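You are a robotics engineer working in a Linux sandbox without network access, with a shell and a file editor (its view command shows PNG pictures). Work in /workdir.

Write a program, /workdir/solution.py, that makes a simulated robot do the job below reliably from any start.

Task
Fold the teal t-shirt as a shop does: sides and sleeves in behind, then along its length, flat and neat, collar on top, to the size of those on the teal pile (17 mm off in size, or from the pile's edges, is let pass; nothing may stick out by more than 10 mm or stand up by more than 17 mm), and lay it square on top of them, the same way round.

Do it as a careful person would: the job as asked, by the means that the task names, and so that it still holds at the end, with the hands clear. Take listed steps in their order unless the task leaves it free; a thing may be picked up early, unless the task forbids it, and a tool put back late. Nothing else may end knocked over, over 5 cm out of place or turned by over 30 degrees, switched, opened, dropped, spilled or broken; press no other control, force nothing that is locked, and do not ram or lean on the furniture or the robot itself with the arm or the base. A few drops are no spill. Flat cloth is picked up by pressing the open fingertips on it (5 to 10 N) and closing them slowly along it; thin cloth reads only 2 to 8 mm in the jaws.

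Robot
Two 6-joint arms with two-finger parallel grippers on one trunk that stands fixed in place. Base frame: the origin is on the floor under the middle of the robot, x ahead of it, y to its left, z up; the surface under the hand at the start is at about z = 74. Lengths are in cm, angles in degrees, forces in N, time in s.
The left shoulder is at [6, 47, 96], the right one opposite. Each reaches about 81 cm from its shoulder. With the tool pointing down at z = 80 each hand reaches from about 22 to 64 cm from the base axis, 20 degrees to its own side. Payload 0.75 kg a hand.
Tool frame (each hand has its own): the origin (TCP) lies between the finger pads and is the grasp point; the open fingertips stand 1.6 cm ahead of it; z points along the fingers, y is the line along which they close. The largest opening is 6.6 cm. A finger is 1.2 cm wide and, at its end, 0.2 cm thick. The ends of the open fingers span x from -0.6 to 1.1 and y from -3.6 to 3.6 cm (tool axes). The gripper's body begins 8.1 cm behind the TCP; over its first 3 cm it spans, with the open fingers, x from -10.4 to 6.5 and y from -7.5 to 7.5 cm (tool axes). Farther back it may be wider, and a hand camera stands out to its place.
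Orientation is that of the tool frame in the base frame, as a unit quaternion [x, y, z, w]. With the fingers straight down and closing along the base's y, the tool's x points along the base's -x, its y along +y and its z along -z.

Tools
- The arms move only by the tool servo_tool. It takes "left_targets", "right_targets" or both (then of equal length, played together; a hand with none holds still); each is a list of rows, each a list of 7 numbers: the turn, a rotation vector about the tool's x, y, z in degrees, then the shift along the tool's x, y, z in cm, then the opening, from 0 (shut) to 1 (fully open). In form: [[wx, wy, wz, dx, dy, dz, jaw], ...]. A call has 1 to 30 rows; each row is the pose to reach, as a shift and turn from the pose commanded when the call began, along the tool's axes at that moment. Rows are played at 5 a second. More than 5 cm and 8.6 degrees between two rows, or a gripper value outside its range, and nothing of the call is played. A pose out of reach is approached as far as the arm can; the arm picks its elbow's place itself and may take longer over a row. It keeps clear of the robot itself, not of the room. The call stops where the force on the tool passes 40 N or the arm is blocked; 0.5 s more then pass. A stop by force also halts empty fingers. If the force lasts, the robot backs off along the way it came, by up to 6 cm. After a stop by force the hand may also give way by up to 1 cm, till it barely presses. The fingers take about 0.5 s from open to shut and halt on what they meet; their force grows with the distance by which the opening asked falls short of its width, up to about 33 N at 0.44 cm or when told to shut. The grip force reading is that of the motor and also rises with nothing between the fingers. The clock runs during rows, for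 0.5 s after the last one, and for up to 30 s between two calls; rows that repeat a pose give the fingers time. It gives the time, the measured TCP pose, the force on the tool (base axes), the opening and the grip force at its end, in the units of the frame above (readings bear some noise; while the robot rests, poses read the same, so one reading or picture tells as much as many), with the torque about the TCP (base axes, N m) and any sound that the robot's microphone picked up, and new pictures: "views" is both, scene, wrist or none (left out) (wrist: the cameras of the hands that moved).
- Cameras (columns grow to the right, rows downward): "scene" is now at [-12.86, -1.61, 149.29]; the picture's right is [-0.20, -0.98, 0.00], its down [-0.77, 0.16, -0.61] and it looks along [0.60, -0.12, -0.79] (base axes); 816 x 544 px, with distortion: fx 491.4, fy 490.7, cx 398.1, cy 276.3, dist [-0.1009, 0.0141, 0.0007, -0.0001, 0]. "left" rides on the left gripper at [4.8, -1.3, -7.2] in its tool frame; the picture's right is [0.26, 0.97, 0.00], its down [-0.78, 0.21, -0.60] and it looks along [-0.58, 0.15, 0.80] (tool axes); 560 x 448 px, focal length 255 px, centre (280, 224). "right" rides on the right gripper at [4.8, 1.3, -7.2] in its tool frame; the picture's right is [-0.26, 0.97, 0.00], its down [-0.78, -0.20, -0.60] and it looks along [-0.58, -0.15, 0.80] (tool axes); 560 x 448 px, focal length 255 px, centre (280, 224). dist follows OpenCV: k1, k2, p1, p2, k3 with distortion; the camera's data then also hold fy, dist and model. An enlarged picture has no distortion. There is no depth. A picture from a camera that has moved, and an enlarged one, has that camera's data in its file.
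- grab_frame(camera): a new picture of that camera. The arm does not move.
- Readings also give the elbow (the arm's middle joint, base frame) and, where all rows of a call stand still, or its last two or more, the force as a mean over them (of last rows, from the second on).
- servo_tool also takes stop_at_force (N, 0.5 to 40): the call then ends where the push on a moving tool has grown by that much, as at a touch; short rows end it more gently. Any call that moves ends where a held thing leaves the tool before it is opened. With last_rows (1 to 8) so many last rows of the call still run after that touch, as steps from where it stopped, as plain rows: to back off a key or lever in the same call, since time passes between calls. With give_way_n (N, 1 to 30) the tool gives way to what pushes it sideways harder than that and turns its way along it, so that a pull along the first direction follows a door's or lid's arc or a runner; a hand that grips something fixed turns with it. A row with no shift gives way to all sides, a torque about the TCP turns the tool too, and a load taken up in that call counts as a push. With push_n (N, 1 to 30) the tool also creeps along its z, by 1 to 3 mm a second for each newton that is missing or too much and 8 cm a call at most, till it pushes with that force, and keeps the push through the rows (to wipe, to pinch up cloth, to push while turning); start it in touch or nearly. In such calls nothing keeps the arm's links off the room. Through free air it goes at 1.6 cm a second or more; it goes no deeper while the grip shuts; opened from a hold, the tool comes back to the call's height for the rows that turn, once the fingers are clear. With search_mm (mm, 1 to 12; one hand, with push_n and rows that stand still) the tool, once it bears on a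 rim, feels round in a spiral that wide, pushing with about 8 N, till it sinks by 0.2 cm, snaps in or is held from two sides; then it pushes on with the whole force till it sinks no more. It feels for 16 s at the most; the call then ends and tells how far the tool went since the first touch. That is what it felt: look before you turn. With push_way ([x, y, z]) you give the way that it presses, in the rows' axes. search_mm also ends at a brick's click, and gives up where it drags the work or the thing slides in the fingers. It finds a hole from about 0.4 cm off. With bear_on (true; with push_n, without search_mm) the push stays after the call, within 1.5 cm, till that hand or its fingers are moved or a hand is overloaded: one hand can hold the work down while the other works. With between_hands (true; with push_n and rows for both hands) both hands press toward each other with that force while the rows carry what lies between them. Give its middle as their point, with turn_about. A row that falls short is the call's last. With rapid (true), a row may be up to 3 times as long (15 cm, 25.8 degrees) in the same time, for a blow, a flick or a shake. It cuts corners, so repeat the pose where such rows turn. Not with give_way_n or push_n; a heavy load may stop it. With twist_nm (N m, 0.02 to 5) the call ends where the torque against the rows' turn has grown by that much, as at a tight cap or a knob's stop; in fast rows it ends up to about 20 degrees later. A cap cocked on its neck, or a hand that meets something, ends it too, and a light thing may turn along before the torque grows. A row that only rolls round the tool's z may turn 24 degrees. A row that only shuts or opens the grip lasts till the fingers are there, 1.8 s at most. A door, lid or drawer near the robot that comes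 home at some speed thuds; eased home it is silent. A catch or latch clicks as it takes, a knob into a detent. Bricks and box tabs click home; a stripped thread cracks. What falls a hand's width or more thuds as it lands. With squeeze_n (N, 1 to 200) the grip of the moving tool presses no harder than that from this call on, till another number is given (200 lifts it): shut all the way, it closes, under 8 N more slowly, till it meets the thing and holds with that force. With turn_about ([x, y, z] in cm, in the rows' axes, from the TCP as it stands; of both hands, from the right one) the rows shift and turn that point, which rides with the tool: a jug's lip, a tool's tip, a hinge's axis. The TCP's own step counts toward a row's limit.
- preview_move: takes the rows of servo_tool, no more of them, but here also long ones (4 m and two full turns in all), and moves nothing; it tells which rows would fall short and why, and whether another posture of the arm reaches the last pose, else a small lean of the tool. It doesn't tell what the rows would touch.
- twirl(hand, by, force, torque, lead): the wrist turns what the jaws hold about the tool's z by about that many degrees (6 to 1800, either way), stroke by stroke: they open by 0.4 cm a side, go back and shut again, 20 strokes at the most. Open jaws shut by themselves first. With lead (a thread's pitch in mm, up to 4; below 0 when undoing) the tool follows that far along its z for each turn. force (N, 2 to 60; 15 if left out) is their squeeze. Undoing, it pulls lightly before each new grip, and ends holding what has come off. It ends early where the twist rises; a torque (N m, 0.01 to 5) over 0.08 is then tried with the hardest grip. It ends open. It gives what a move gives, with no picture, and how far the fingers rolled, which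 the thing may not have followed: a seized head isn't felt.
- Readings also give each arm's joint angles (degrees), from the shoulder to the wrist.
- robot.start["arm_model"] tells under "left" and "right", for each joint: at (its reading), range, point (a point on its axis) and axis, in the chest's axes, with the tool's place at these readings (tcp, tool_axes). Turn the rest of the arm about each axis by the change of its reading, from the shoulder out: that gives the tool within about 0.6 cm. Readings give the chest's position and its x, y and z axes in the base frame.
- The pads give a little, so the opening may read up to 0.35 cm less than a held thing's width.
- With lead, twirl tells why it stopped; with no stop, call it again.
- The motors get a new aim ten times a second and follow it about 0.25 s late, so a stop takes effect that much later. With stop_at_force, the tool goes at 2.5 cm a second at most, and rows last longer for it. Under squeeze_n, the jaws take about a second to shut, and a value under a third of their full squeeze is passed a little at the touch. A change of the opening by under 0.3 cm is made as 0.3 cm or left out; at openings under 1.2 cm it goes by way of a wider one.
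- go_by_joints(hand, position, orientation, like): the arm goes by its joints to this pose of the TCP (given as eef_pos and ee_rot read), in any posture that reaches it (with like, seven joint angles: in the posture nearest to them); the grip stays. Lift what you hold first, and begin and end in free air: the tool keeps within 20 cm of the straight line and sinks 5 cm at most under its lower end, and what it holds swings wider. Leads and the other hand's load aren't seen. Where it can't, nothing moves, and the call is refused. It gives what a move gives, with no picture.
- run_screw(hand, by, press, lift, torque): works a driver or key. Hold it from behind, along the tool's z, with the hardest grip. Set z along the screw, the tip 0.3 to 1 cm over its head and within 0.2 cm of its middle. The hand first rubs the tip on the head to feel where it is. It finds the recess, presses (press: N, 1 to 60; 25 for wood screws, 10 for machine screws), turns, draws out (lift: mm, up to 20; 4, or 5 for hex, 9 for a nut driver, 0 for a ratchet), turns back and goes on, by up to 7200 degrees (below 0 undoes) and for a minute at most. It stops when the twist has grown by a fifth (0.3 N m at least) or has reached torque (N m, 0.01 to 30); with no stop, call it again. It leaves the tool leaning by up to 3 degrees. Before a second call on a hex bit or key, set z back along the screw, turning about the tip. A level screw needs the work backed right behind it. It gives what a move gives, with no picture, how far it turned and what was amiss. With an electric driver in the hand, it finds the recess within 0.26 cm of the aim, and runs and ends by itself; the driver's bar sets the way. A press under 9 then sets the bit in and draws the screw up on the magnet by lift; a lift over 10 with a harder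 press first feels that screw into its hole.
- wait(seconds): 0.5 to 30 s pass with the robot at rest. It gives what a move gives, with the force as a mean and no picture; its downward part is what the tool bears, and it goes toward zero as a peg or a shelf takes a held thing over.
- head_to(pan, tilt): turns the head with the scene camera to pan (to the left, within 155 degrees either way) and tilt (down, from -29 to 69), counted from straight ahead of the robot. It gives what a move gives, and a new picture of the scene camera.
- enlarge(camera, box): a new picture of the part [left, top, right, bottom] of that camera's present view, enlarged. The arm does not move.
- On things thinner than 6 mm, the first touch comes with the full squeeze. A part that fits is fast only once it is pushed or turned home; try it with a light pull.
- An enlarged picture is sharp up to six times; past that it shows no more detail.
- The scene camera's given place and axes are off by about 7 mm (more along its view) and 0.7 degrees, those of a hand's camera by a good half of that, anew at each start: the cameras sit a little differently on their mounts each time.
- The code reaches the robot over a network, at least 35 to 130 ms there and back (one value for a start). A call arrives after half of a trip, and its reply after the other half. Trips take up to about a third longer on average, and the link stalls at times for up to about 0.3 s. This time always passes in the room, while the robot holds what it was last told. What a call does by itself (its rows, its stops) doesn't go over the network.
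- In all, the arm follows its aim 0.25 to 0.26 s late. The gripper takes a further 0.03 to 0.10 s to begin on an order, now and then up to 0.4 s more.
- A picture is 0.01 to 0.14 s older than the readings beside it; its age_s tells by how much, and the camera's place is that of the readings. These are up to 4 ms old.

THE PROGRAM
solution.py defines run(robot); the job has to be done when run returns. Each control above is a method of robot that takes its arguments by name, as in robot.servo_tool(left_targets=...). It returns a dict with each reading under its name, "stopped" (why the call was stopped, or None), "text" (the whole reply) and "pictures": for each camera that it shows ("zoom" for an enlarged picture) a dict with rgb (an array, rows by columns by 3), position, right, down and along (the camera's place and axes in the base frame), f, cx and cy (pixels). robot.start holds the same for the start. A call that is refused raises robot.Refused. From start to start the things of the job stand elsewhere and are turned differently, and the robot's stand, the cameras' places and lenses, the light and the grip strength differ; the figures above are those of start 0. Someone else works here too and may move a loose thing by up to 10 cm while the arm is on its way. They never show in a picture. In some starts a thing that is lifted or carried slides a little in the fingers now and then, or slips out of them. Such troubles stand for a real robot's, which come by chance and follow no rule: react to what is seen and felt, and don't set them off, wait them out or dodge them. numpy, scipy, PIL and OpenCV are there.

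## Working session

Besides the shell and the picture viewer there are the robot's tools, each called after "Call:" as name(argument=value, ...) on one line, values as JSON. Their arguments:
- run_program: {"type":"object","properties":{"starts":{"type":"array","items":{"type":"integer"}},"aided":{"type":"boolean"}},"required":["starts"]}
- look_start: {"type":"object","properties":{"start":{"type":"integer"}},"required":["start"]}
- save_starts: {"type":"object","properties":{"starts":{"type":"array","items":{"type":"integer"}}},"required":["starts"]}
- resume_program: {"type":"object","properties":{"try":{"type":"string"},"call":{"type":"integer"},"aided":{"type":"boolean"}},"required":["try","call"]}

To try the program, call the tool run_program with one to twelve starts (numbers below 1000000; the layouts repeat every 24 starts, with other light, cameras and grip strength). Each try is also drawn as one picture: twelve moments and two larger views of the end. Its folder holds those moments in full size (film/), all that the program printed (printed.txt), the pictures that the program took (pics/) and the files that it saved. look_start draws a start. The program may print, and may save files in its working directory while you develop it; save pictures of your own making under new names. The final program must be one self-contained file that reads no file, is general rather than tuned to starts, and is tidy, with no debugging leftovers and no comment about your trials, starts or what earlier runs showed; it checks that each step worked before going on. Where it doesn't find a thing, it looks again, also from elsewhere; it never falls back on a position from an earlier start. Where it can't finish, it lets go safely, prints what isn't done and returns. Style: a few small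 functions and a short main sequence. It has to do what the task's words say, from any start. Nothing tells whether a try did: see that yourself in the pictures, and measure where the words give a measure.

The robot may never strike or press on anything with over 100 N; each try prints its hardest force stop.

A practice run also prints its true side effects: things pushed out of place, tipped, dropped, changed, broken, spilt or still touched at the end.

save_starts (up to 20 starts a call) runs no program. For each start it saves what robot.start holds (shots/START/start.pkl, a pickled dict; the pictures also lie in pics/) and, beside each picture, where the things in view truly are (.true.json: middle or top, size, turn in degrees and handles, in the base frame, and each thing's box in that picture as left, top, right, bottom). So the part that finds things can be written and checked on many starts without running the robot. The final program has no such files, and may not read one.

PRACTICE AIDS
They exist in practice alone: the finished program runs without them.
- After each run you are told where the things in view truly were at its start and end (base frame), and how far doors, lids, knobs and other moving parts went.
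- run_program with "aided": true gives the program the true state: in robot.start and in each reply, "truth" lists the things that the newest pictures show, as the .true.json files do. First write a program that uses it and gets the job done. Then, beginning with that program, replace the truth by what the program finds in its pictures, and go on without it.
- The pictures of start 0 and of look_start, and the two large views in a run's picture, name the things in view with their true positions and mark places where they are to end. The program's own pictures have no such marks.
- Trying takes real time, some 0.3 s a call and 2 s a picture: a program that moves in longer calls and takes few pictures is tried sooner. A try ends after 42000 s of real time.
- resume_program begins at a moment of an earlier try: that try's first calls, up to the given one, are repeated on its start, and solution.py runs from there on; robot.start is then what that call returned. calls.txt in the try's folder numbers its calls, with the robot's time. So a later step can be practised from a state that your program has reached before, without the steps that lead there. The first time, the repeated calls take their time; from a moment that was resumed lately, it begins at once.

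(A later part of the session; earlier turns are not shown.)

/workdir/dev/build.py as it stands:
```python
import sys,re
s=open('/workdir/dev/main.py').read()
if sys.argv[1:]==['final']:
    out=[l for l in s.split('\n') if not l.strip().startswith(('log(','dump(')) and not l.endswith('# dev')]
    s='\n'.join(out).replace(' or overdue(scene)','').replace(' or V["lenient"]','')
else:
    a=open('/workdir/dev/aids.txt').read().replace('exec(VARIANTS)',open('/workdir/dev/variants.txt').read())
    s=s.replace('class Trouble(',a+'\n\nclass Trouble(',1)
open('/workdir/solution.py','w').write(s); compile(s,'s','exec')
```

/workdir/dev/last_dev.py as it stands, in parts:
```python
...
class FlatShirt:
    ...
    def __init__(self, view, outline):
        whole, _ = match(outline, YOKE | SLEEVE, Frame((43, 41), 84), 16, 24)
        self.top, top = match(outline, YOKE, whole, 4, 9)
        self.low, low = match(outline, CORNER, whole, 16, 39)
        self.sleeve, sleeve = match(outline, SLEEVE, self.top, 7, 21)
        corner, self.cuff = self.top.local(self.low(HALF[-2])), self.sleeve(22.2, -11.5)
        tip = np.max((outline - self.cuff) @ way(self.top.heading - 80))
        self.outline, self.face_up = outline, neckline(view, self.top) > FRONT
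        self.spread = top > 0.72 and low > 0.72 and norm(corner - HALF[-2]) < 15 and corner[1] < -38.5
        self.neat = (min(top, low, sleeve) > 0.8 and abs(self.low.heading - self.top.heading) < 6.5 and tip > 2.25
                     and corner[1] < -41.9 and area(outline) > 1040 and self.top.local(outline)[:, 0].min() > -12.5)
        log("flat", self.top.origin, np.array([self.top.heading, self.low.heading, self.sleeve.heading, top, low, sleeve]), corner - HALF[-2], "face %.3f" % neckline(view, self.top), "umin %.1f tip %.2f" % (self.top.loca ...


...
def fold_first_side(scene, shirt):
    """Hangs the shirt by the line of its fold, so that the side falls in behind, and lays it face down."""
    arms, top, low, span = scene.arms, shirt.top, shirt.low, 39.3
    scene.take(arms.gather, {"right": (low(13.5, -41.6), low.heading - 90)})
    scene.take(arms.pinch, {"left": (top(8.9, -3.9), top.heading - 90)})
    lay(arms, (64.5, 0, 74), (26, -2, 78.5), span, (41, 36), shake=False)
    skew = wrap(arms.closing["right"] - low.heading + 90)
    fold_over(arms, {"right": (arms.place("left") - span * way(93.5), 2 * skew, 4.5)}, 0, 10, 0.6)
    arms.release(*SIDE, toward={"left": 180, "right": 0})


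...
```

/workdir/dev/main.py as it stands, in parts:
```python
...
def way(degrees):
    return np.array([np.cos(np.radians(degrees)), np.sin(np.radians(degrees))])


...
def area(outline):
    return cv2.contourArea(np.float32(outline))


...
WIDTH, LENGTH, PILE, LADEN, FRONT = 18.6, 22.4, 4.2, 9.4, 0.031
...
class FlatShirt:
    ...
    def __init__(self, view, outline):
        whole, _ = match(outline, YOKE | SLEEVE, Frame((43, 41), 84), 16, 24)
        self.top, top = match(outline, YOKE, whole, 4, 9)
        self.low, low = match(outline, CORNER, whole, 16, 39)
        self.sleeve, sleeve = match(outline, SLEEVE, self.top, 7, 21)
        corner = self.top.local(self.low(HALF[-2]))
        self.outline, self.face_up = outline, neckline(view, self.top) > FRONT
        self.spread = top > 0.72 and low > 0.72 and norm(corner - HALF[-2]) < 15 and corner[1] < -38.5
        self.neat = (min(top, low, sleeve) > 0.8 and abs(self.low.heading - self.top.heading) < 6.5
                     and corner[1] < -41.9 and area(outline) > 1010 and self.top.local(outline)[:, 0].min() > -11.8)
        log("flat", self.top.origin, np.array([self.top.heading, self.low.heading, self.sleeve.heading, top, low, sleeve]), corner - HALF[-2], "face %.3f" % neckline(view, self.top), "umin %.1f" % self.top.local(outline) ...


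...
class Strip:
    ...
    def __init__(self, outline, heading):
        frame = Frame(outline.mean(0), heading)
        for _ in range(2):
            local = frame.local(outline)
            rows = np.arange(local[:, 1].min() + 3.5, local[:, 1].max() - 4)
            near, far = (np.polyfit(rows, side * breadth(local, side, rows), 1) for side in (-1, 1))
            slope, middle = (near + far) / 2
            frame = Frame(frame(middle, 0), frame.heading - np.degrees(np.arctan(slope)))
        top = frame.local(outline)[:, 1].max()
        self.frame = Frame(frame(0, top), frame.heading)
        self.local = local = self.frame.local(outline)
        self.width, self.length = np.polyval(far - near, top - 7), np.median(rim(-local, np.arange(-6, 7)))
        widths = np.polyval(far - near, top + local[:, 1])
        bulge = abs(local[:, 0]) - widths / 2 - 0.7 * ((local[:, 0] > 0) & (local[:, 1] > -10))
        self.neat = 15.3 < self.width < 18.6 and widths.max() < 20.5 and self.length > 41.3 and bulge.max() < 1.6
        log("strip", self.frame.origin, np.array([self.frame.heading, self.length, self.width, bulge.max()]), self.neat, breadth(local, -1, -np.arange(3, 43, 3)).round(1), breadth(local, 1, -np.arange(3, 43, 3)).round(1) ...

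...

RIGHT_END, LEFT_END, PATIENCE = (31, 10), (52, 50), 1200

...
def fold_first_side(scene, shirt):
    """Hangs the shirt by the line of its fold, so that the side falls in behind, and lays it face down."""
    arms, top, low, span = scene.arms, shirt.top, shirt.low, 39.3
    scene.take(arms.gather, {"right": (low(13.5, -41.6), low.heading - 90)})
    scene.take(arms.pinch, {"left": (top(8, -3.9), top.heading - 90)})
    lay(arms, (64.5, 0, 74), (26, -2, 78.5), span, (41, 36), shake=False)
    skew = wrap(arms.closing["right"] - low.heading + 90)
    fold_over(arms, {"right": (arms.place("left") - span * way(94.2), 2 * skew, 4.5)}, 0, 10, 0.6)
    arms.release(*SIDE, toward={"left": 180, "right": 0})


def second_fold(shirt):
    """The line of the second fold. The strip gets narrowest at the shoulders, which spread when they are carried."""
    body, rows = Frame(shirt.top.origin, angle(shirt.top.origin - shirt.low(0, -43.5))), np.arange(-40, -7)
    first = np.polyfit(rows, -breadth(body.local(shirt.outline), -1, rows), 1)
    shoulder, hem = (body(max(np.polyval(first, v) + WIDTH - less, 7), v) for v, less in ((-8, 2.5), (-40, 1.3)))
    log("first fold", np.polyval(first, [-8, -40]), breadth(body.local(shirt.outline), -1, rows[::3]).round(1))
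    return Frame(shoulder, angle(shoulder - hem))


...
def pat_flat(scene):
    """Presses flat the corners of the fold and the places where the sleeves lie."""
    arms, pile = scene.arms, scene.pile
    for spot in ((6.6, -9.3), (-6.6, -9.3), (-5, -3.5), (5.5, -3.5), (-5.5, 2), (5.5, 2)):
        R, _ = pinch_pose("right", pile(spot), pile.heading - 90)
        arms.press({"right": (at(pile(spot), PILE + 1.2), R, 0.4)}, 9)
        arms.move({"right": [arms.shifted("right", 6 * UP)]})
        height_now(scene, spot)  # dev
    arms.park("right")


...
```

View /workdir/tmp/a.png

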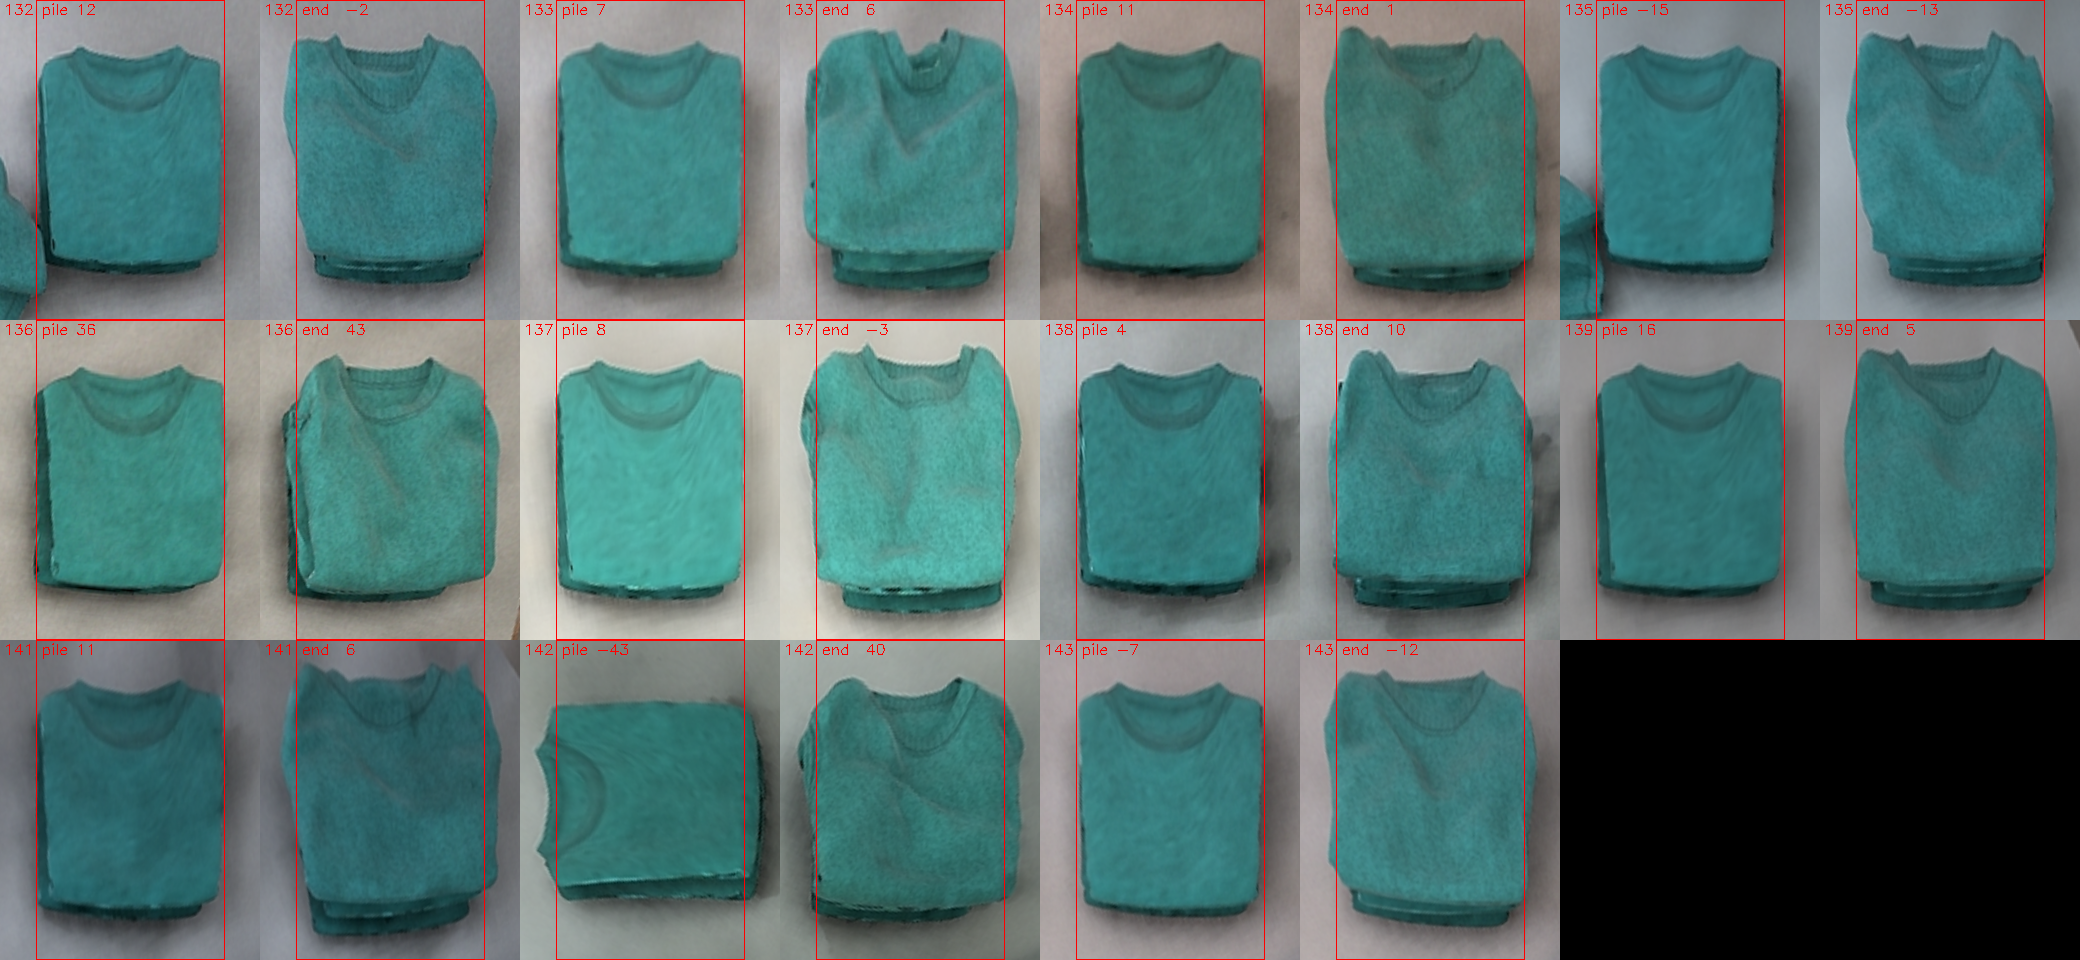

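```bash
cd /workdir && python3 - <<'E'
s=open('dev/main.py').read()
def rep(a,b):
    global s
    assert s.count(a)==1,a
    s=s.replace(a,b)
rep("top(8, -3.9)","top(8.9, -3.9)")
rep("way(94.2)","way(93.5)")
rep("area(outline) > 1010","area(outline) > 1040")
rep("+ WIDTH - less, 7), v) for v, less in ((-8, 2.5), (-40, 1.3)))","+ WIDTH - less, 6.8), v) for v, less in ((-8, 2.4), (-40, 1.2)))")
rep("15.3 < self.width < 18.6","15 < self.width < 18.3")
rep("(-5, -3.5), (5.5, -3.5), (-5.5, 2), (5.5, 2))","(-5.3, -3.5), (5.8, -3.5), (-5.7, 2), (6.6, 1.5))")
rep("(31, 10), (52, 50), 1200","(31, 10), (52, 50), 1000")
open('dev/main.py','w').write(s)
E
cat dev/dry7.py; python3 dev/build.py; python3 dev/dry7.py 1 "first fold" 2>&1 | tail -40 | cut -c1-170
```

```text
import sys,os,numpy as np,pickle,re,inspect,cv2,glob
n=int(sys.argv[1]); os.makedirs(f'/workdir/tmp/dry_start{n}',exist_ok=True); os.chdir(f'/workdir/tmp/dry_start{n}'); sys.path[:0]=['/workdir','/workdir/dev']
import solution as S,fake
from solution import *
S.find_fingers=lambda p,t,R: (1,*project(p,t)); S.close_up=lambda *a:0; S.dump=lambda t,*a:t
SRC=sys.argv[3] if len(sys.argv)>3 else '015_start50'
def ld(k): f=glob.glob(f'/workdir/runs/{SRC}/??_{k}.pkl')[0]; return cv2.imread(f[:-3]+'png')[...,::-1],pickle.load(open(f,'rb'))[0]
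FOLDED=np.array([(0,-1.15),(2.8,-.75),(4.95,0),(5.8,-.9),(8.85,-1.9),(9,-21.8),(0,-21.8)]); CAM=np.array([-12.,0,149])
r=fake.Fake(n%24); W={'pile':Frame((54.7,-14.6),-28) if n%2 else Frame((41.6,-35),20),'flat':0,'spread':0,'top':4.2}
rng=np.random.default_rng(n); push=S.slide
def slide(a,s,e):
    F=push(a,s,e); W['pile']=Frame(F.origin+rng.normal(0,.4,2),s.heading+(F.heading-s.heading)*.87+rng.normal(0,1)); return F
S.slide=slide; pp=S.push_pile
def push2(a,p,q):
    F=pp(a,p,q); W['pile']=Frame(F.origin+rng.normal(0,.6,2),F.heading+rng.normal(0,2)); return F
S.push_pile=push2
def views(eye):
    st=[f.function for f in inspect.stack()]; im=np.full((740,1360,3),180,'u1'); src=None; F=None
    if '__init__' in st: k='start'
    elif 'take_sleeve' in st: k='cigar' if W.get('cig') else 'start'; W['cig']=1
    elif 'take_other_end' in st: k='held'
    elif 'lay_slantwise' in st: k='diag'
    elif 'fold_sides' in st: k=['flip','oneside','strip'][min(W['flat'],2)]; W['flat']+=1
    else: k='strip'
    v,o=ld(k)
    if k=='strip' and 'fold_sides' not in st:
        s=Strip(o,85); P=W['pile']; F=Frame(STATION(.3,-17-s.length),90)
        if 'draw_hem_onto_pile' in st: F=Frame(P(0,-45),P.heading+180)
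        if 'fold_collar_over' in st: F=Frame(P(0,-S.OVERHANG),P.heading+180)
        o=F(s.local)
        if 'line_up' in st or 'draw_hem_onto_pile' in st or 'fold_collar_over' in st: im[filled(o)]=(40,130,125)
        else: W['top']=7.5
    else: m=filled(o,.5); im[m]=v[m]
    for z in np.linspace(0,W['top'],8):
        p=W['pile'](.94*(along(FOLDED,.2)[0]+[0,10.9])); im[filled(CAM[:2]+(p-CAM[:2])*74.7/(75-z))]=(40,130,125)
    eye.reply={}; yield im
S.Eye.views=views
def hook(name,top):
    f=getattr(S,name)
    def g(*a): r.box=W['pile']; r.top=top; f(*a); r.box=None
    setattr(S,name,g)
hook('draw_hem_onto_pile',4.5); hook('fold_collar_over',6.3); hook('pat_flat',6.3); S.height_now=lambda *a:0; S.check_result=lambda *a:0
for h in SHOULDER: r.r[h+'_ft_force']=[0,0,9]
fi=S.FlatShirt.__init__; si=S.Strip.__init__
def f2(s,*a): fi(s,*a); s.neat=s.spread=True; s.face_up=W['flat']==1
def s2(s,*a): si(s,*a); s.neat=True
S.FlatShirt.__init__=f2; S.Strip.__init__=s2
S.PATIENCE=300; S.run(r); print('time',r.r['time'])
if not hasattr(S,'log'): sys.exit()
L=open('log.txt').read().split('\n'); k=[i for i,l in enumerate(L) if sys.argv[2] in l][0]
print('\n'.join(re.sub(r' e\[.*?\]| [FT]\[.*?\]| g\d+','',l)[:170] for l in L[k:] if 'pile?' not in l))
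  t=229.0 | r [43.7 -5.2 13.4] lean0 o2.64 
  t=230.1 | r [43.7 -5.2  7.2] lean0 o2.64 
  t=231.0 | r [43.7 -5.2  4.7] lean0 o2.64 
  t=231.9 | r [43.7 -5.2 10.7] lean0 o2.64 
  t=233.2 | r [32.6 -5.5 13.4] lean0 o2.64 
  t=234.3 | r [32.6 -5.5  7.2] lean0 o2.64 
  t=235.2 | r [32.6 -5.5  4.9] lean0 o2.64 
  t=236.1 | r [32.6 -5.5 10.9] lean0 o2.64 
  t=237.4 | r [ 44.3 -10.7  13.4] lean0 o2.64 
  t=238.5 | r [ 44.3 -10.7   7.2] lean0 o2.64 
  t=239.4 | r [ 44.3 -10.7   4.8] lean0 o2.64 
  t=240.3 | r [ 44.3 -10.7  10.8] lean0 o2.64 
  t=241.6 | r [ 32.  -10.5  13.4] lean0 o2.64 
  t=242.7 | r [ 32.  -10.5   7.2] lean0 o2.64 
  t=243.6 | r [ 32.  -10.5   4.9] lean0 o2.64 
  t=244.5 | r [ 32.  -10.5  10.9] lean0 o2.64 
  t=247.2 | r [ 24. -64.  38.] lean0 o6.60 
  t=249.5 | r [ 36.6 -11.1  32. ] lean6 o6.60 
  t=251.8 | r [ 24. -64.  38.] lean0 o6.60 
[6|252] strip [41.64 43.8 ] [84.82 44.35 19.76  0.31] False [9.  9.5 9.7 9.9 9.8 9.8 9.9 9.9 9.8 9.7 9.5 9.2 9.1 9.1] [ 8.8 10.7  9.9  9.3  9.5  9.6  9.6  9.5  9.4  9.5  
[6|252] pile [38.16 -9.01] -88.3 off 6.37 [ 1.   0.  15.   1.1]
  t=254.5 | l [35.4  5.2 10.3] lean18 o5.61 
  t=256.0 | l [35.4  3.2  0.3] lean18 o5.61 
  t=258.7 | l [ 35.1 -14.3   0.4] lean28 o5.61 
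  t=259.6 | l [ 34.4 -11.9   0.3] lean20 o5.61 
  t=262.7 | l [24. 64. 38.] lean0 o6.60 
[6|263] expect [ 40.76 -23.78] -71.8
[6|263] strip [41.64 43.8 ] [84.82 44.35 19.76  0.31] False [9.  9.5 9.7 9.9 9.8 9.8 9.9 9.9 9.8 9.7 9.5 9.2 9.1 9.1] [ 8.8 10.7  9.9  9.3  9.5  9.6  9.6  9.5  9.4  9.5  
[7|263] pile [ 40.47 -23.66] -71.1 off 6.17 [-1.  90.  15.   2.2]
  t=264.4 | r [ 29.2 -31.6  11.1] lean10 o5.61 
  t=265.9 | r [ 31.1 -30.9   1.2] lean16 o5.61 
  t=268.6 | r [ 49.7 -25.    0.3] lean18 o5.61 
  t=269.3 | r [ 48.2 -26.9   0.4] lean18 o5.61 
  t=271.6 | r [ 24. -64.  38.] lean0 o6.60 
[7|272] expect [ 52.69 -14.96] -38.1
[7|272] strip [41.64 43.8 ] [84.82 44.35 19.76  0.31] False [9.  9.5 9.7 9.9 9.8 9.8 9.9 9.9 9.8 9.7 9.5 9.2 9.1 9.1] [ 8.8 10.7  9.9  9.3  9.5  9.6  9.6  9.5  9.4  9.5  
[7|272] pile [ 52.92 -14.87] -37.0 off 0.80 None
  t=273.7 | r [ 50.4 -16.6  32. ] lean12 o6.60 
  t=275.8 | r [ 24. -64.  38.] lean0 o6.60 
```

```bash
cd /workdir && python3 dev/build.py final && cp solution.py dev/final_049.py && cp dev/main.py dev/main_049.py && awk 'length>120{print FILENAME": "FNR": "length}' solution.py; grep -nE "log\(|dump\(|# dev|note\(|verdict|close_up|top_view|height_now|truth|open\(|pickle" solution.py; python3 -m pyflakes solution.py 2>&1 | head; python3 dev/dry7.py 1 x 2>&1 | tail -3; python3 dev/dry7.py 2 x 2>&1 | tail -3; wc -l solution.py; cmp solution.py dev/final_049.py
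```

```text
305:    light = np.log(np.maximum(picture["rgb"].max(2), 150 * teal(picture["rgb"])) + 10, dtype=np.float32)
503:    grey = map_coordinates(np.log(cv2.GaussianBlur(view[..., 1:].mean(2), (0, 0), 0.8) + 5), pixels.T[::-1], order=1).T
python3.13: No module named pyflakes
The shirt lies folded on the pile.
time 267.0
The shirt lies folded on the pile.
time 281.0
1154 solution.py
```

Call:
run_program(starts=[144,145,146,147,148,149,150,151,152,153,154,155], aided=false)

```text
start 144: the program ran to its end; ended at 566 s after 313 calls; force stops 0; side effects: none; picture: runs/049_start144/film.png
truly, at the start (base frame, cm): teal t-shirt middle [38.5, -2.7, 76.2], its own corners (two of the hem, then the upper outer ends) [[32.9, -3.0, 74.3], [39.1, -2.3, 74.2], [39.3, -9.7, 74.1], [38.6, 9.6, 74.1]], the middle of its top edge [44.0, -1.1, 74.2], 22% lying open; folded teal t-shirt middle [39.9, -35.2, 77.1], turned -103.0 degrees; folded teal t-shirt middle [40.9, -35.3, 75.0], turned -106.0 degrees
truly, at the end (base frame, cm): teal t-shirt middle [39.5, -34.5, 79.3], its own corners (two of the hem, then the upper outer ends) [[49.3, -34.0, 79.2], [45.3, -42.7, 78.9], [43.2, -33.1, 80.2], [36.9, -32.9, 79.3]], the middle of its top edge [51.5, -38.6, 78.2], 30% lying open; brown carton right bottom flap middle [22.7, 85.0, 74.5], turned to -0.0 degrees (shut 90.0, open 0.0); brown carton right wall middle [31.5, 85.0, 74.5], turned to 2.0 degrees (shut 90.0, open 0.0)
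truly, parts that move: brown carton right bottom flap turns from 90 (shut) to 0 (open) degrees: -0 at the start, -0 to -0 on the way, -0 at the end; brown carton right wall turns from 90 (shut) to 0 (open) degrees: 2 at the start, 2 to 2 on the way, 2 at the end; brown carton back top flap turns from 90 (shut) to 0 (open) degrees: 0 at the start, 0 to 0 on the way, 0 at the end; brown carton back wall turns from 90 (shut) to 0 (open) degrees: 178 at the start, 178 to 178 on the way, 178 at the end; brown carton back bottom flap turns from 90 (shut) to 0 (open) degrees: 0 at the start, 0 to 0 on the way, 0 at the end
The shirt lies folded on the pile.

start 145: the program ran to its end; ended at 433 s after 245 calls; force stops 0; side effects: none; picture: runs/049_start145/film.png
truly, at the start (base frame, cm): teal t-shirt middle [40.1, -4.4, 76.2], its own corners (two of the hem, then the upper outer ends) [[34.5, -4.5, 74.3], [40.7, -4.0, 74.2], [40.6, -11.4, 74.1], [40.6, 7.9, 74.2]], the middle of its top edge [45.7, -3.0, 74.2], 22% lying open; folded teal t-shirt middle [39.6, -25.3, 77.1], turned -83.0 degrees; folded teal t-shirt middle [40.7, -24.3, 75.0], turned -86.0 degrees
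truly, at the end (base frame, cm): teal t-shirt middle [39.4, -26.5, 79.4], its own corners (two of the hem, then the upper outer ends) [[48.4, -18.5, 79.3], [47.8, -27.6, 78.9], [37.9, -28.1, 79.1], [37.9, -23.9, 79.0]], the middle of its top edge [51.4, -26.2, 78.3], 30% lying open
truly, parts that move: brown carton right wall turns from 90 (shut) to 0 (open) degrees: 2 at the start, 2 to 2 on the way, 2 at the end; brown carton right bottom flap turns from 90 (shut) to 0 (open) degrees: -0 at the start, -0 to -0 on the way, -0 at the end; brown carton back wall turns from 90 (shut) to 0 (open) degrees: 178 at the start, 178 to 178 on the way, 178 at the end; brown carton back top flap turns from 90 (shut) to 0 (open) degrees: 0 at the start, 0 to 0 on the way, 0 at the end
The shirt lies folded on the pile.

start 146: the program ran to its end; ended at 1235 s after 607 calls; force stops 0; side effects: none; picture: runs/049_start146/film.png
truly, at the start (base frame, cm): teal t-shirt middle [42.7, 12.5, 76.2], its own corners (two of the hem, then the upper outer ends) [[37.2, 12.4, 74.3], [43.4, 12.9, 74.2], [43.3, 5.5, 74.1], [43.3, 24.8, 74.2]], the middle of its top edge [48.4, 13.8, 74.2], 22% lying open; folded teal t-shirt middle [39.5, -22.3, 77.1], turned -96.0 degrees; folded teal t-shirt middle [40.5, -22.6, 75.0], turned -99.0 degrees
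truly, at the end (base frame, cm): teal t-shirt middle [42.0, 22.2, 74.6], its own corners (two of the hem, then the upper outer ends) [[29.5, 2.0, 74.7], [44.9, 2.0, 74.2], [63.5, 24.9, 74.3], [40.6, 35.2, 74.7]], the middle of its top edge [43.5, 40.3, 74.2], 77% lying open
Letting go: the first side is not folded neatly.
Letting go: the shirt does not lie flat.
Not done: the shirt is not folded.

start 147: the program ran to its end; ended at 469 s after 266 calls; force stops 0; side effects: none; picture: runs/049_start147/film.png
truly, at the start (base frame, cm): teal t-shirt middle [47.7, -2.3, 76.2], its own corners (two of the hem, then the upper outer ends) [[43.9, -6.3, 74.3], [47.9, -1.6, 74.2], [53.1, -6.8, 74.1], [39.4, 6.7, 74.1]], the middle of its top edge [50.7, 2.7, 74.2], 22% lying open; folded teal t-shirt middle [48.8, -43.0, 77.1], turned -111.0 degrees; folded teal t-shirt middle [49.7, -42.6, 75.0], turned -114.0 degrees
truly, at the end (base frame, cm): teal t-shirt middle [49.3, -39.8, 79.4], its own corners (two of the hem, then the upper outer ends) [[56.9, -35.4, 78.9], [56.5, -43.2, 79.2], [50.7, -39.6, 78.7], [46.9, -37.5, 79.4]], the middle of its top edge [62.2, -41.8, 77.5], 31% lying open; brown carton right bottom flap middle [27.8, 85.0, 74.5], turned to -0.0 degrees (shut 90.0, open 0.0)
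truly, parts that move: brown carton right bottom flap turns from 90 (shut) to 0 (open) degrees: -0 at the start, -0 to -0 on the way, -0 at the end; brown carton back bottom flap turns from 90 (shut) to 0 (open) degrees: 0 at the start, 0 to 0 on the way, 0 at the end; brown carton right wall turns from 90 (shut) to 0 (open) degrees: 2 at the start, 2 to 2 on the way, 2 at the end; brown carton back top flap turns from 90 (shut) to 0 (open) degrees: 0 at the start, 0 to 0 on the way, 0 at the end; brown carton back wall turns from 90 (shut) to 0 (open) degrees: 178 at the start, 178 to 178 on the way, 178 at the end
The shirt lies folded on the pile.

start 148: the program ran to its end; ended at 423 s after 232 calls; force stops 1, the hardest at 40 N; side effects: none; picture: runs/049_start148/film.png
truly, at the start (base frame, cm): teal t-shirt middle [42.5, -2.5, 76.2], its own corners (two of the hem, then the upper outer ends) [[37.7, -5.3, 74.3], [42.8, -1.9, 74.2], [46.4, -8.3, 74.1], [36.9, 8.5, 74.1]], the middle of its top edge [46.7, 1.5, 74.2], 22% lying open; folded teal t-shirt middle [46.4, -31.4, 77.1], turned -89.0 degrees; folded teal t-shirt middle [47.4, -31.0, 75.0], turned -91.0 degrees
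truly, at the end (base frame, cm): teal t-shirt middle [44.7, -30.7, 79.5], its own corners (two of the hem, then the upper outer ends) [[53.9, -27.1, 78.5], [51.3, -34.3, 79.0], [41.4, -32.2, 79.3], [41.3, -27.1, 79.1]], the middle of its top edge [57.0, -30.4, 78.3], 28% lying open
truly, parts that move: brown carton right wall turns from 90 (shut) to 0 (open) degrees: 2 at the start, 2 to 2 on the way, 2 at the end; brown carton right bottom flap turns from 90 (shut) to 0 (open) degrees: -0 at the start, -0 to -0 on the way, -0 at the end
The shirt lies folded on the pile.

start 149: the program ran to its end; ended at 596 s after 325 calls; force stops 0; side effects: none; picture: runs/049_start149/film.png
truly, at the start (base frame, cm): teal t-shirt middle [51.3, -0.4, 76.2], its own corners (two of the hem, then the upper outer ends) [[46.6, -3.4, 74.3], [51.6, 0.3, 74.2], [55.4, -6.1, 74.1], [45.4, 10.4, 74.2]], the middle of its top edge [55.4, 3.7, 74.2], 22% lying open; folded teal t-shirt middle [41.8, -29.6, 77.1], turned -113.0 degrees; folded teal t-shirt middle [42.7, -29.1, 75.0], turned -116.0 degrees
truly, at the end (base frame, cm): teal t-shirt middle [40.9, -31.3, 79.3], its own corners (two of the hem, then the upper outer ends) [[52.7, -30.4, 78.5], [47.3, -35.3, 78.8], [38.8, -31.0, 78.6], [38.5, -24.7, 79.0]], the middle of its top edge [52.4, -36.5, 78.3], 30% lying open; brown carton right bottom flap middle [27.7, 85.0, 74.5], turned to -0.0 degrees (shut 90.0, open 0.0)
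truly, parts that move: brown carton right bottom flap turns from 90 (shut) to 0 (open) degrees: -0 at the start, -0 to -0 on the way, -0 at the end; brown carton right wall turns from 90 (shut) to 0 (open) degrees: 2 at the start, 2 to 2 on the way, 2 at the end; brown carton back top flap turns from 90 (shut) to 0 (open) degrees: 0 at the start, 0 to 0 on the way, 0 at the end; brown carton back wall turns from 90 (shut) to 0 (open) degrees: 178 at the start, 178 to 178 on the way, 178 at the end; brown carton back bottom flap turns from 90 (shut) to 0 (open) degrees: 0 at the start, 0 to 0 on the way, 0 at the end
The shirt lies folded on the pile.

start 150: the program ran to its end; ended at 1261 s after 645 calls; force stops 0; side effects: none; picture: runs/049_start150/film.png
truly, at the start (base frame, cm): teal t-shirt middle [46.8, 10.2, 76.2], its own corners (two of the hem, then the upper outer ends) [[41.3, 9.3, 74.3], [47.3, 10.6, 74.2], [48.3, 3.3, 74.1], [45.7, 22.4, 74.2]], the middle of its top edge [52.2, 12.3, 74.2], 22% lying open; folded teal t-shirt middle [56.6, -19.8, 77.1], turned -76.0 degrees; folded teal t-shirt middle [57.6, -18.5, 75.0], turned -79.0 degrees
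truly, at the end (base frame, cm): teal t-shirt middle [42.5, 20.7, 74.5], its own corners (two of the hem, then the upper outer ends) [[26.5, 0.2, 74.5], [49.6, -0.6, 74.7], [64.7, 26.8, 74.1], [40.5, 31.3, 74.8]], the middle of its top edge [42.8, 40.0, 74.2], 80% lying open
Letting go: the first side is not folded neatly.
Letting go: the first side is not folded neatly.
Not done: the shirt is not folded.

start 151: the program ran to its end; ended at 344 s after 208 calls; force stops 0; side effects: none; picture: runs/049_start151/film.png
truly, at the start (base frame, cm): teal t-shirt middle [45.2, -9.4, 76.2], its own corners (two of the hem, then the upper outer ends) [[40.4, -12.3, 74.3], [45.5, -8.8, 74.2], [49.2, -15.2, 74.1], [39.5, 1.5, 74.1]], the middle of its top edge [49.3, -5.4, 74.2], 22% lying open; folded teal t-shirt middle [37.0, -35.1, 77.1], turned -87.0 degrees; folded teal t-shirt middle [38.1, -34.6, 75.0], turned -90.0 degrees
truly, at the end (base frame, cm): teal t-shirt middle [36.9, -36.3, 79.3], its own corners (two of the hem, then the upper outer ends) [[44.7, -29.4, 78.8], [43.9, -36.7, 78.7], [35.7, -36.6, 78.6], [33.5, -35.8, 79.9]], the middle of its top edge [49.0, -31.3, 78.1], 30% lying open; brown carton right bottom flap middle [27.7, 85.0, 74.5], turned to -0.0 degrees (shut 90.0, open 0.0)
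truly, parts that move: brown carton right bottom flap turns from 90 (shut) to 0 (open) degrees: -0 at the start, -0 to -0 on the way, -0 at the end; brown carton right wall turns from 90 (shut) to 0 (open) degrees: 2 at the start, 2 to 2 on the way, 2 at the end; brown carton back top flap turns from 90 (shut) to 0 (open) degrees: 0 at the start, 0 to 0 on the way, 0 at the end; brown carton back wall turns from 90 (shut) to 0 (open) degrees: 178 at the start, 178 to 178 on the way, 178 at the end; brown carton back bottom flap turns from 90 (shut) to 0 (open) degrees: 0 at the start, 0 to 0 on the way, 0 at the end
The shirt lies folded on the pile.

start 152: the program ran to its end; ended at 420 s after 253 calls; force stops 14, the hardest at 45 N; side effects: te pile was pushed out of place; picture: runs/049_start152/film.png
truly, at the start (base frame, cm): teal t-shirt middle [45.9, -3.7, 76.2], its own corners (two of the hem, then the upper outer ends) [[40.4, -4.2, 74.3], [46.5, -3.3, 74.2], [46.9, -10.7, 74.1], [45.7, 8.6, 74.1]], the middle of its top edge [51.4, -2.0, 74.2], 22% lying open; folded teal t-shirt middle [40.5, -30.1, 77.1], turned -108.0 degrees; folded teal t-shirt middle [41.4, -29.9, 75.0], turned -110.0 degrees
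truly, at the end (base frame, cm): teal t-shirt middle [39.3, -7.8, 79.3], its own corners (two of the hem, then the upper outer ends) [[43.3, -16.5, 79.2], [32.7, -15.9, 78.9], [41.1, -8.1, 80.6], [43.4, -4.2, 79.3]], the middle of its top edge [41.3, -20.1, 78.3], 30% lying open; brown carton right bottom flap middle [27.7, 85.0, 74.5], turned to -0.0 degrees (shut 90.0, open 0.0)
truly, parts that move: brown carton right bottom flap turns from 90 (shut) to 0 (open) degrees: -0 at the start, -0 to -0 on the way, -0 at the end; brown carton right wall turns from 90 (shut) to 0 (open) degrees: 2 at the start, 2 to 2 on the way, 2 at the end; brown carton back bottom flap turns from 90 (shut) to 0 (open) degrees: 0 at the start, 0 to 0 on the way, 0 at the end; brown carton back top flap turns from 90 (shut) to 0 (open) degrees: 0 at the start, 0 to 0 on the way, 0 at the end; brown carton back wall turns from 90 (shut) to 0 (open) degrees: 178 at the start, 178 to 178 on the way, 178 at the end
The shirt lies folded on the pile.
Not done: the pile is not back in its place.

start 153: the program ran to its end; ended at 394 s after 230 calls; force stops 0; side effects: none; picture: runs/049_start153/film.png
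truly, at the start (base frame, cm): teal t-shirt middle [56.1, 6.5, 76.2], its own corners (two of the hem, then the upper outer ends) [[51.3, 3.7, 74.3], [56.4, 7.1, 74.2], [60.0, 0.7, 74.1], [50.5, 17.5, 74.1]], the middle of its top edge [60.3, 10.4, 74.2], 22% lying open; folded teal t-shirt middle [43.0, -29.7, 77.1], turned -59.0 degrees; folded teal t-shirt middle [43.6, -29.2, 75.0], turned -62.0 degrees
truly, at the end (base frame, cm): teal t-shirt middle [42.0, -30.1, 79.4], its own corners (two of the hem, then the upper outer ends) [[48.1, -22.9, 79.1], [50.1, -30.5, 78.9], [40.7, -30.5, 79.1], [39.0, -30.2, 79.4]], the middle of its top edge [54.1, -24.6, 78.1], 30% lying open
The shirt lies folded on the pile.

start 154: the program ran to its end; ended at 354 s after 210 calls; force stops 0; side effects: none; picture: runs/049_start154/film.png
truly, at the start (base frame, cm): teal t-shirt middle [48.7, 13.7, 76.2], its own corners (two of the hem, then the upper outer ends) [[44.2, 10.4, 74.3], [49.0, 14.4, 74.2], [53.2, 8.3, 74.1], [42.0, 24.1, 74.2]], the middle of its top edge [52.5, 18.1, 74.2], 22% lying open; folded teal t-shirt middle [52.2, -20.1, 77.1], turned -104.0 degrees; folded teal t-shirt middle [53.1, -20.2, 75.0], turned -106.0 degrees
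truly, at the end (base frame, cm): teal t-shirt middle [53.2, -19.2, 79.3], its own corners (two of the hem, then the upper outer ends) [[62.9, -20.0, 79.1], [60.4, -25.0, 79.1], [56.9, -16.9, 80.5], [50.3, -15.6, 79.2]], the middle of its top edge [64.6, -21.0, 78.3], 28% lying open
The shirt lies folded on the pile.

start 155: the program ran to its end; ended at 463 s after 255 calls; force stops 0; side effects: none; picture: runs/049_start155/film.png
truly, at the start (base frame, cm): teal t-shirt middle [47.8, -7.7, 76.2], its own corners (two of the hem, then the upper outer ends) [[42.4, -9.2, 74.3], [48.3, -7.2, 74.2], [50.0, -14.4, 74.1], [45.4, 4.3, 74.1]], the middle of its top edge [52.9, -5.1, 74.2], 22% lying open; folded teal t-shirt middle [39.5, -34.3, 77.1], turned -64.0 degrees; folded teal t-shirt middle [40.2, -33.8, 75.0], turned -67.0 degrees
truly, at the end (base frame, cm): teal t-shirt middle [38.8, -34.7, 79.4], its own corners (two of the hem, then the upper outer ends) [[46.1, -27.9, 78.4], [47.5, -36.6, 78.9], [39.3, -36.1, 78.6], [34.6, -35.6, 78.7]], the middle of its top edge [50.4, -29.0, 78.5], 29% lying open; brown carton right bottom flap middle [27.8, 85.0, 74.5], turned to -0.0 degrees (shut 90.0, open 0.0)
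truly, parts that move: brown carton right bottom flap turns from 90 (shut) to 0 (open) degrees: -0 at the start, -0 to -0 on the way, -0 at the end; brown carton right wall turns from 90 (shut) to 0 (open) degrees: 2 at the start, 2 to 2 on the way, 2 at the end; brown carton back bottom flap turns from 90 (shut) to 0 (open) degrees: 0 at the start, 0 to 0 on the way, 0 at the end; brown carton back top flap turns from 90 (shut) to 0 (open) degrees: 0 at the start, 0 to 0 on the way, 0 at the end; brown carton back wall turns from 90 (shut) to 0 (open) degrees: 178 at the start, 178 to 178 on the way, 178 at the end
The shirt lies folded on the pile.
```

```bash
cd /workdir; cmp solution.py dev/final_049.py; tail -60 runs/049_start152/calls.txt | cut -c1-220; ls runs/049_start152/pics | tail -30
```

```text
194 325.0 s servo_tool
195 326.9 s servo_tool
196 327.7 s servo_tool
197 330.6 s servo_tool
198 331.5 s go_by_joints
199 331.5 s enlarge
200 334.8 s servo_tool
201 336.6 s servo_tool
202 337.4 s servo_tool
203 340.4 s servo_tool
204 341.2 s go_by_joints
205 341.3 s enlarge
206 344.6 s servo_tool
207 346.5 s servo_tool
208 347.2 s servo_tool
209 350.2 s servo_tool
210 351.0 s go_by_joints
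211 351.1 s enlarge
212 354.4 s servo_tool
213 356.3 s servo_tool
214 357.1 s servo_tool
215 360.0 s servo_tool
216 360.8 s go_by_joints
217 360.9 s enlarge
218 364.3 s servo_tool
219 366.2 s servo_tool
220 367.0 s servo_tool
221 369.9 s servo_tool
222 370.8 s go_by_joints
223 370.8 s enlarge
224 374.1 s servo_tool
225 375.9 s servo_tool
226 376.7 s servo_tool
227 379.8 s servo_tool
228 380.6 s go_by_joints
229 380.7 s enlarge
230 383.9 s servo_tool
231 385.8 s servo_tool
232 386.5 s servo_tool
233 389.5 s servo_tool
234 390.3 s go_by_joints
235 390.4 s enlarge
236 393.6 s servo_tool
237 395.6 s servo_tool
238 396.3 s servo_tool
239 399.4 s servo_tool
240 400.2 s go_by_joints
241 400.3 s enlarge
242 403.5 s servo_tool
243 405.4 s servo_tool
244 406.2 s servo_tool
245 409.1 s servo_tool
246 409.9 s go_by_joints
247 410.0 s enlarge
248 413.3 s servo_tool
249 415.2 s servo_tool
250 415.9 s servo_tool
251 418.9 s servo_tool
252 419.7 s go_by_joints
253 419.8 s enlarge
169_zoom.json
169_zoom.png
213_zoom.json
213_zoom.png
214_zoom.json
214_zoom.png
221_zoom.json
221_zoom.png
228_zoom.json
228_zoom.png
234_zoom.json
234_zoom.png
241_zoom.json
241_zoom.png
247_zoom.json
247_zoom.png
254_zoom.json
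254_zoom.png
260_zoom.json
260_zoom.png
267_zoom.json
267_zoom.png
273_zoom.json
273_zoom.png
280_zoom.json
280_zoom.png
286_zoom.json
286_zoom.png
292_zoom.json
292_zoom.png
```

```bash
cd /workdir && python3 dev/widths.py runs/049_start{144,145,147,148,149,151,152,153,154,155} | grep end | cut -c1-120
```

```text
144 end  skew   11 box 20.4 x 25.7 widths [18.3 18.6 18.7 18.8 19.1 19.7 20.  20.  19.8 18.3]
145 end  skew   26 box 20.0 x 24.8 widths [18.6 18.7 19.2 19.5 19.7 19.8 19.8 19.9 19.8 18.6]
147 end  skew   30 box 21.6 x 26.7 widths [20.2 20.6 20.7 20.9 21.1 21.5 21.6 21.5 20.8 18.9]
148 end  skew   18 box 19.8 x 25.1 widths [17.3 17.7 18.4 18.3 18.6 19.1 19.6 19.3 18.2 16.3]
149 end  skew    1 box 20.9 x 25.2 widths [18.7 19.  19.1 19.5 19.7 19.8 20.2 20.5 20.3 19.5]
151 end  skew  -42 box 24.4 x 22.2 widths [19.6 23.4 22.9 23.  23.  23.6 24.  22.3 21.5 20.2]
152 end  skew    7 box 22.5 x 22.1 widths [20.7 22.2 22.3 21.8 21.4 21.7 21.8 21.6 22.1 20.5]
153 end  skew  -37 box 23.3 x 21.5 widths [19.3 22.8 23.1 22.5 22.7 22.7 22.5 21.7 20.6 18.5]
154 end  skew    5 box 19.2 x 25.2 widths [18.7 18.8 18.8 18.6 18.8 19.1 19.2 19.1 18.8 17.7]
155 end  skew  -42 box 24.7 x 21.4 widths [19.7 23.4 23.6 24.  23.3 23.5 24.4 22.8 20.9 19.3]
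```

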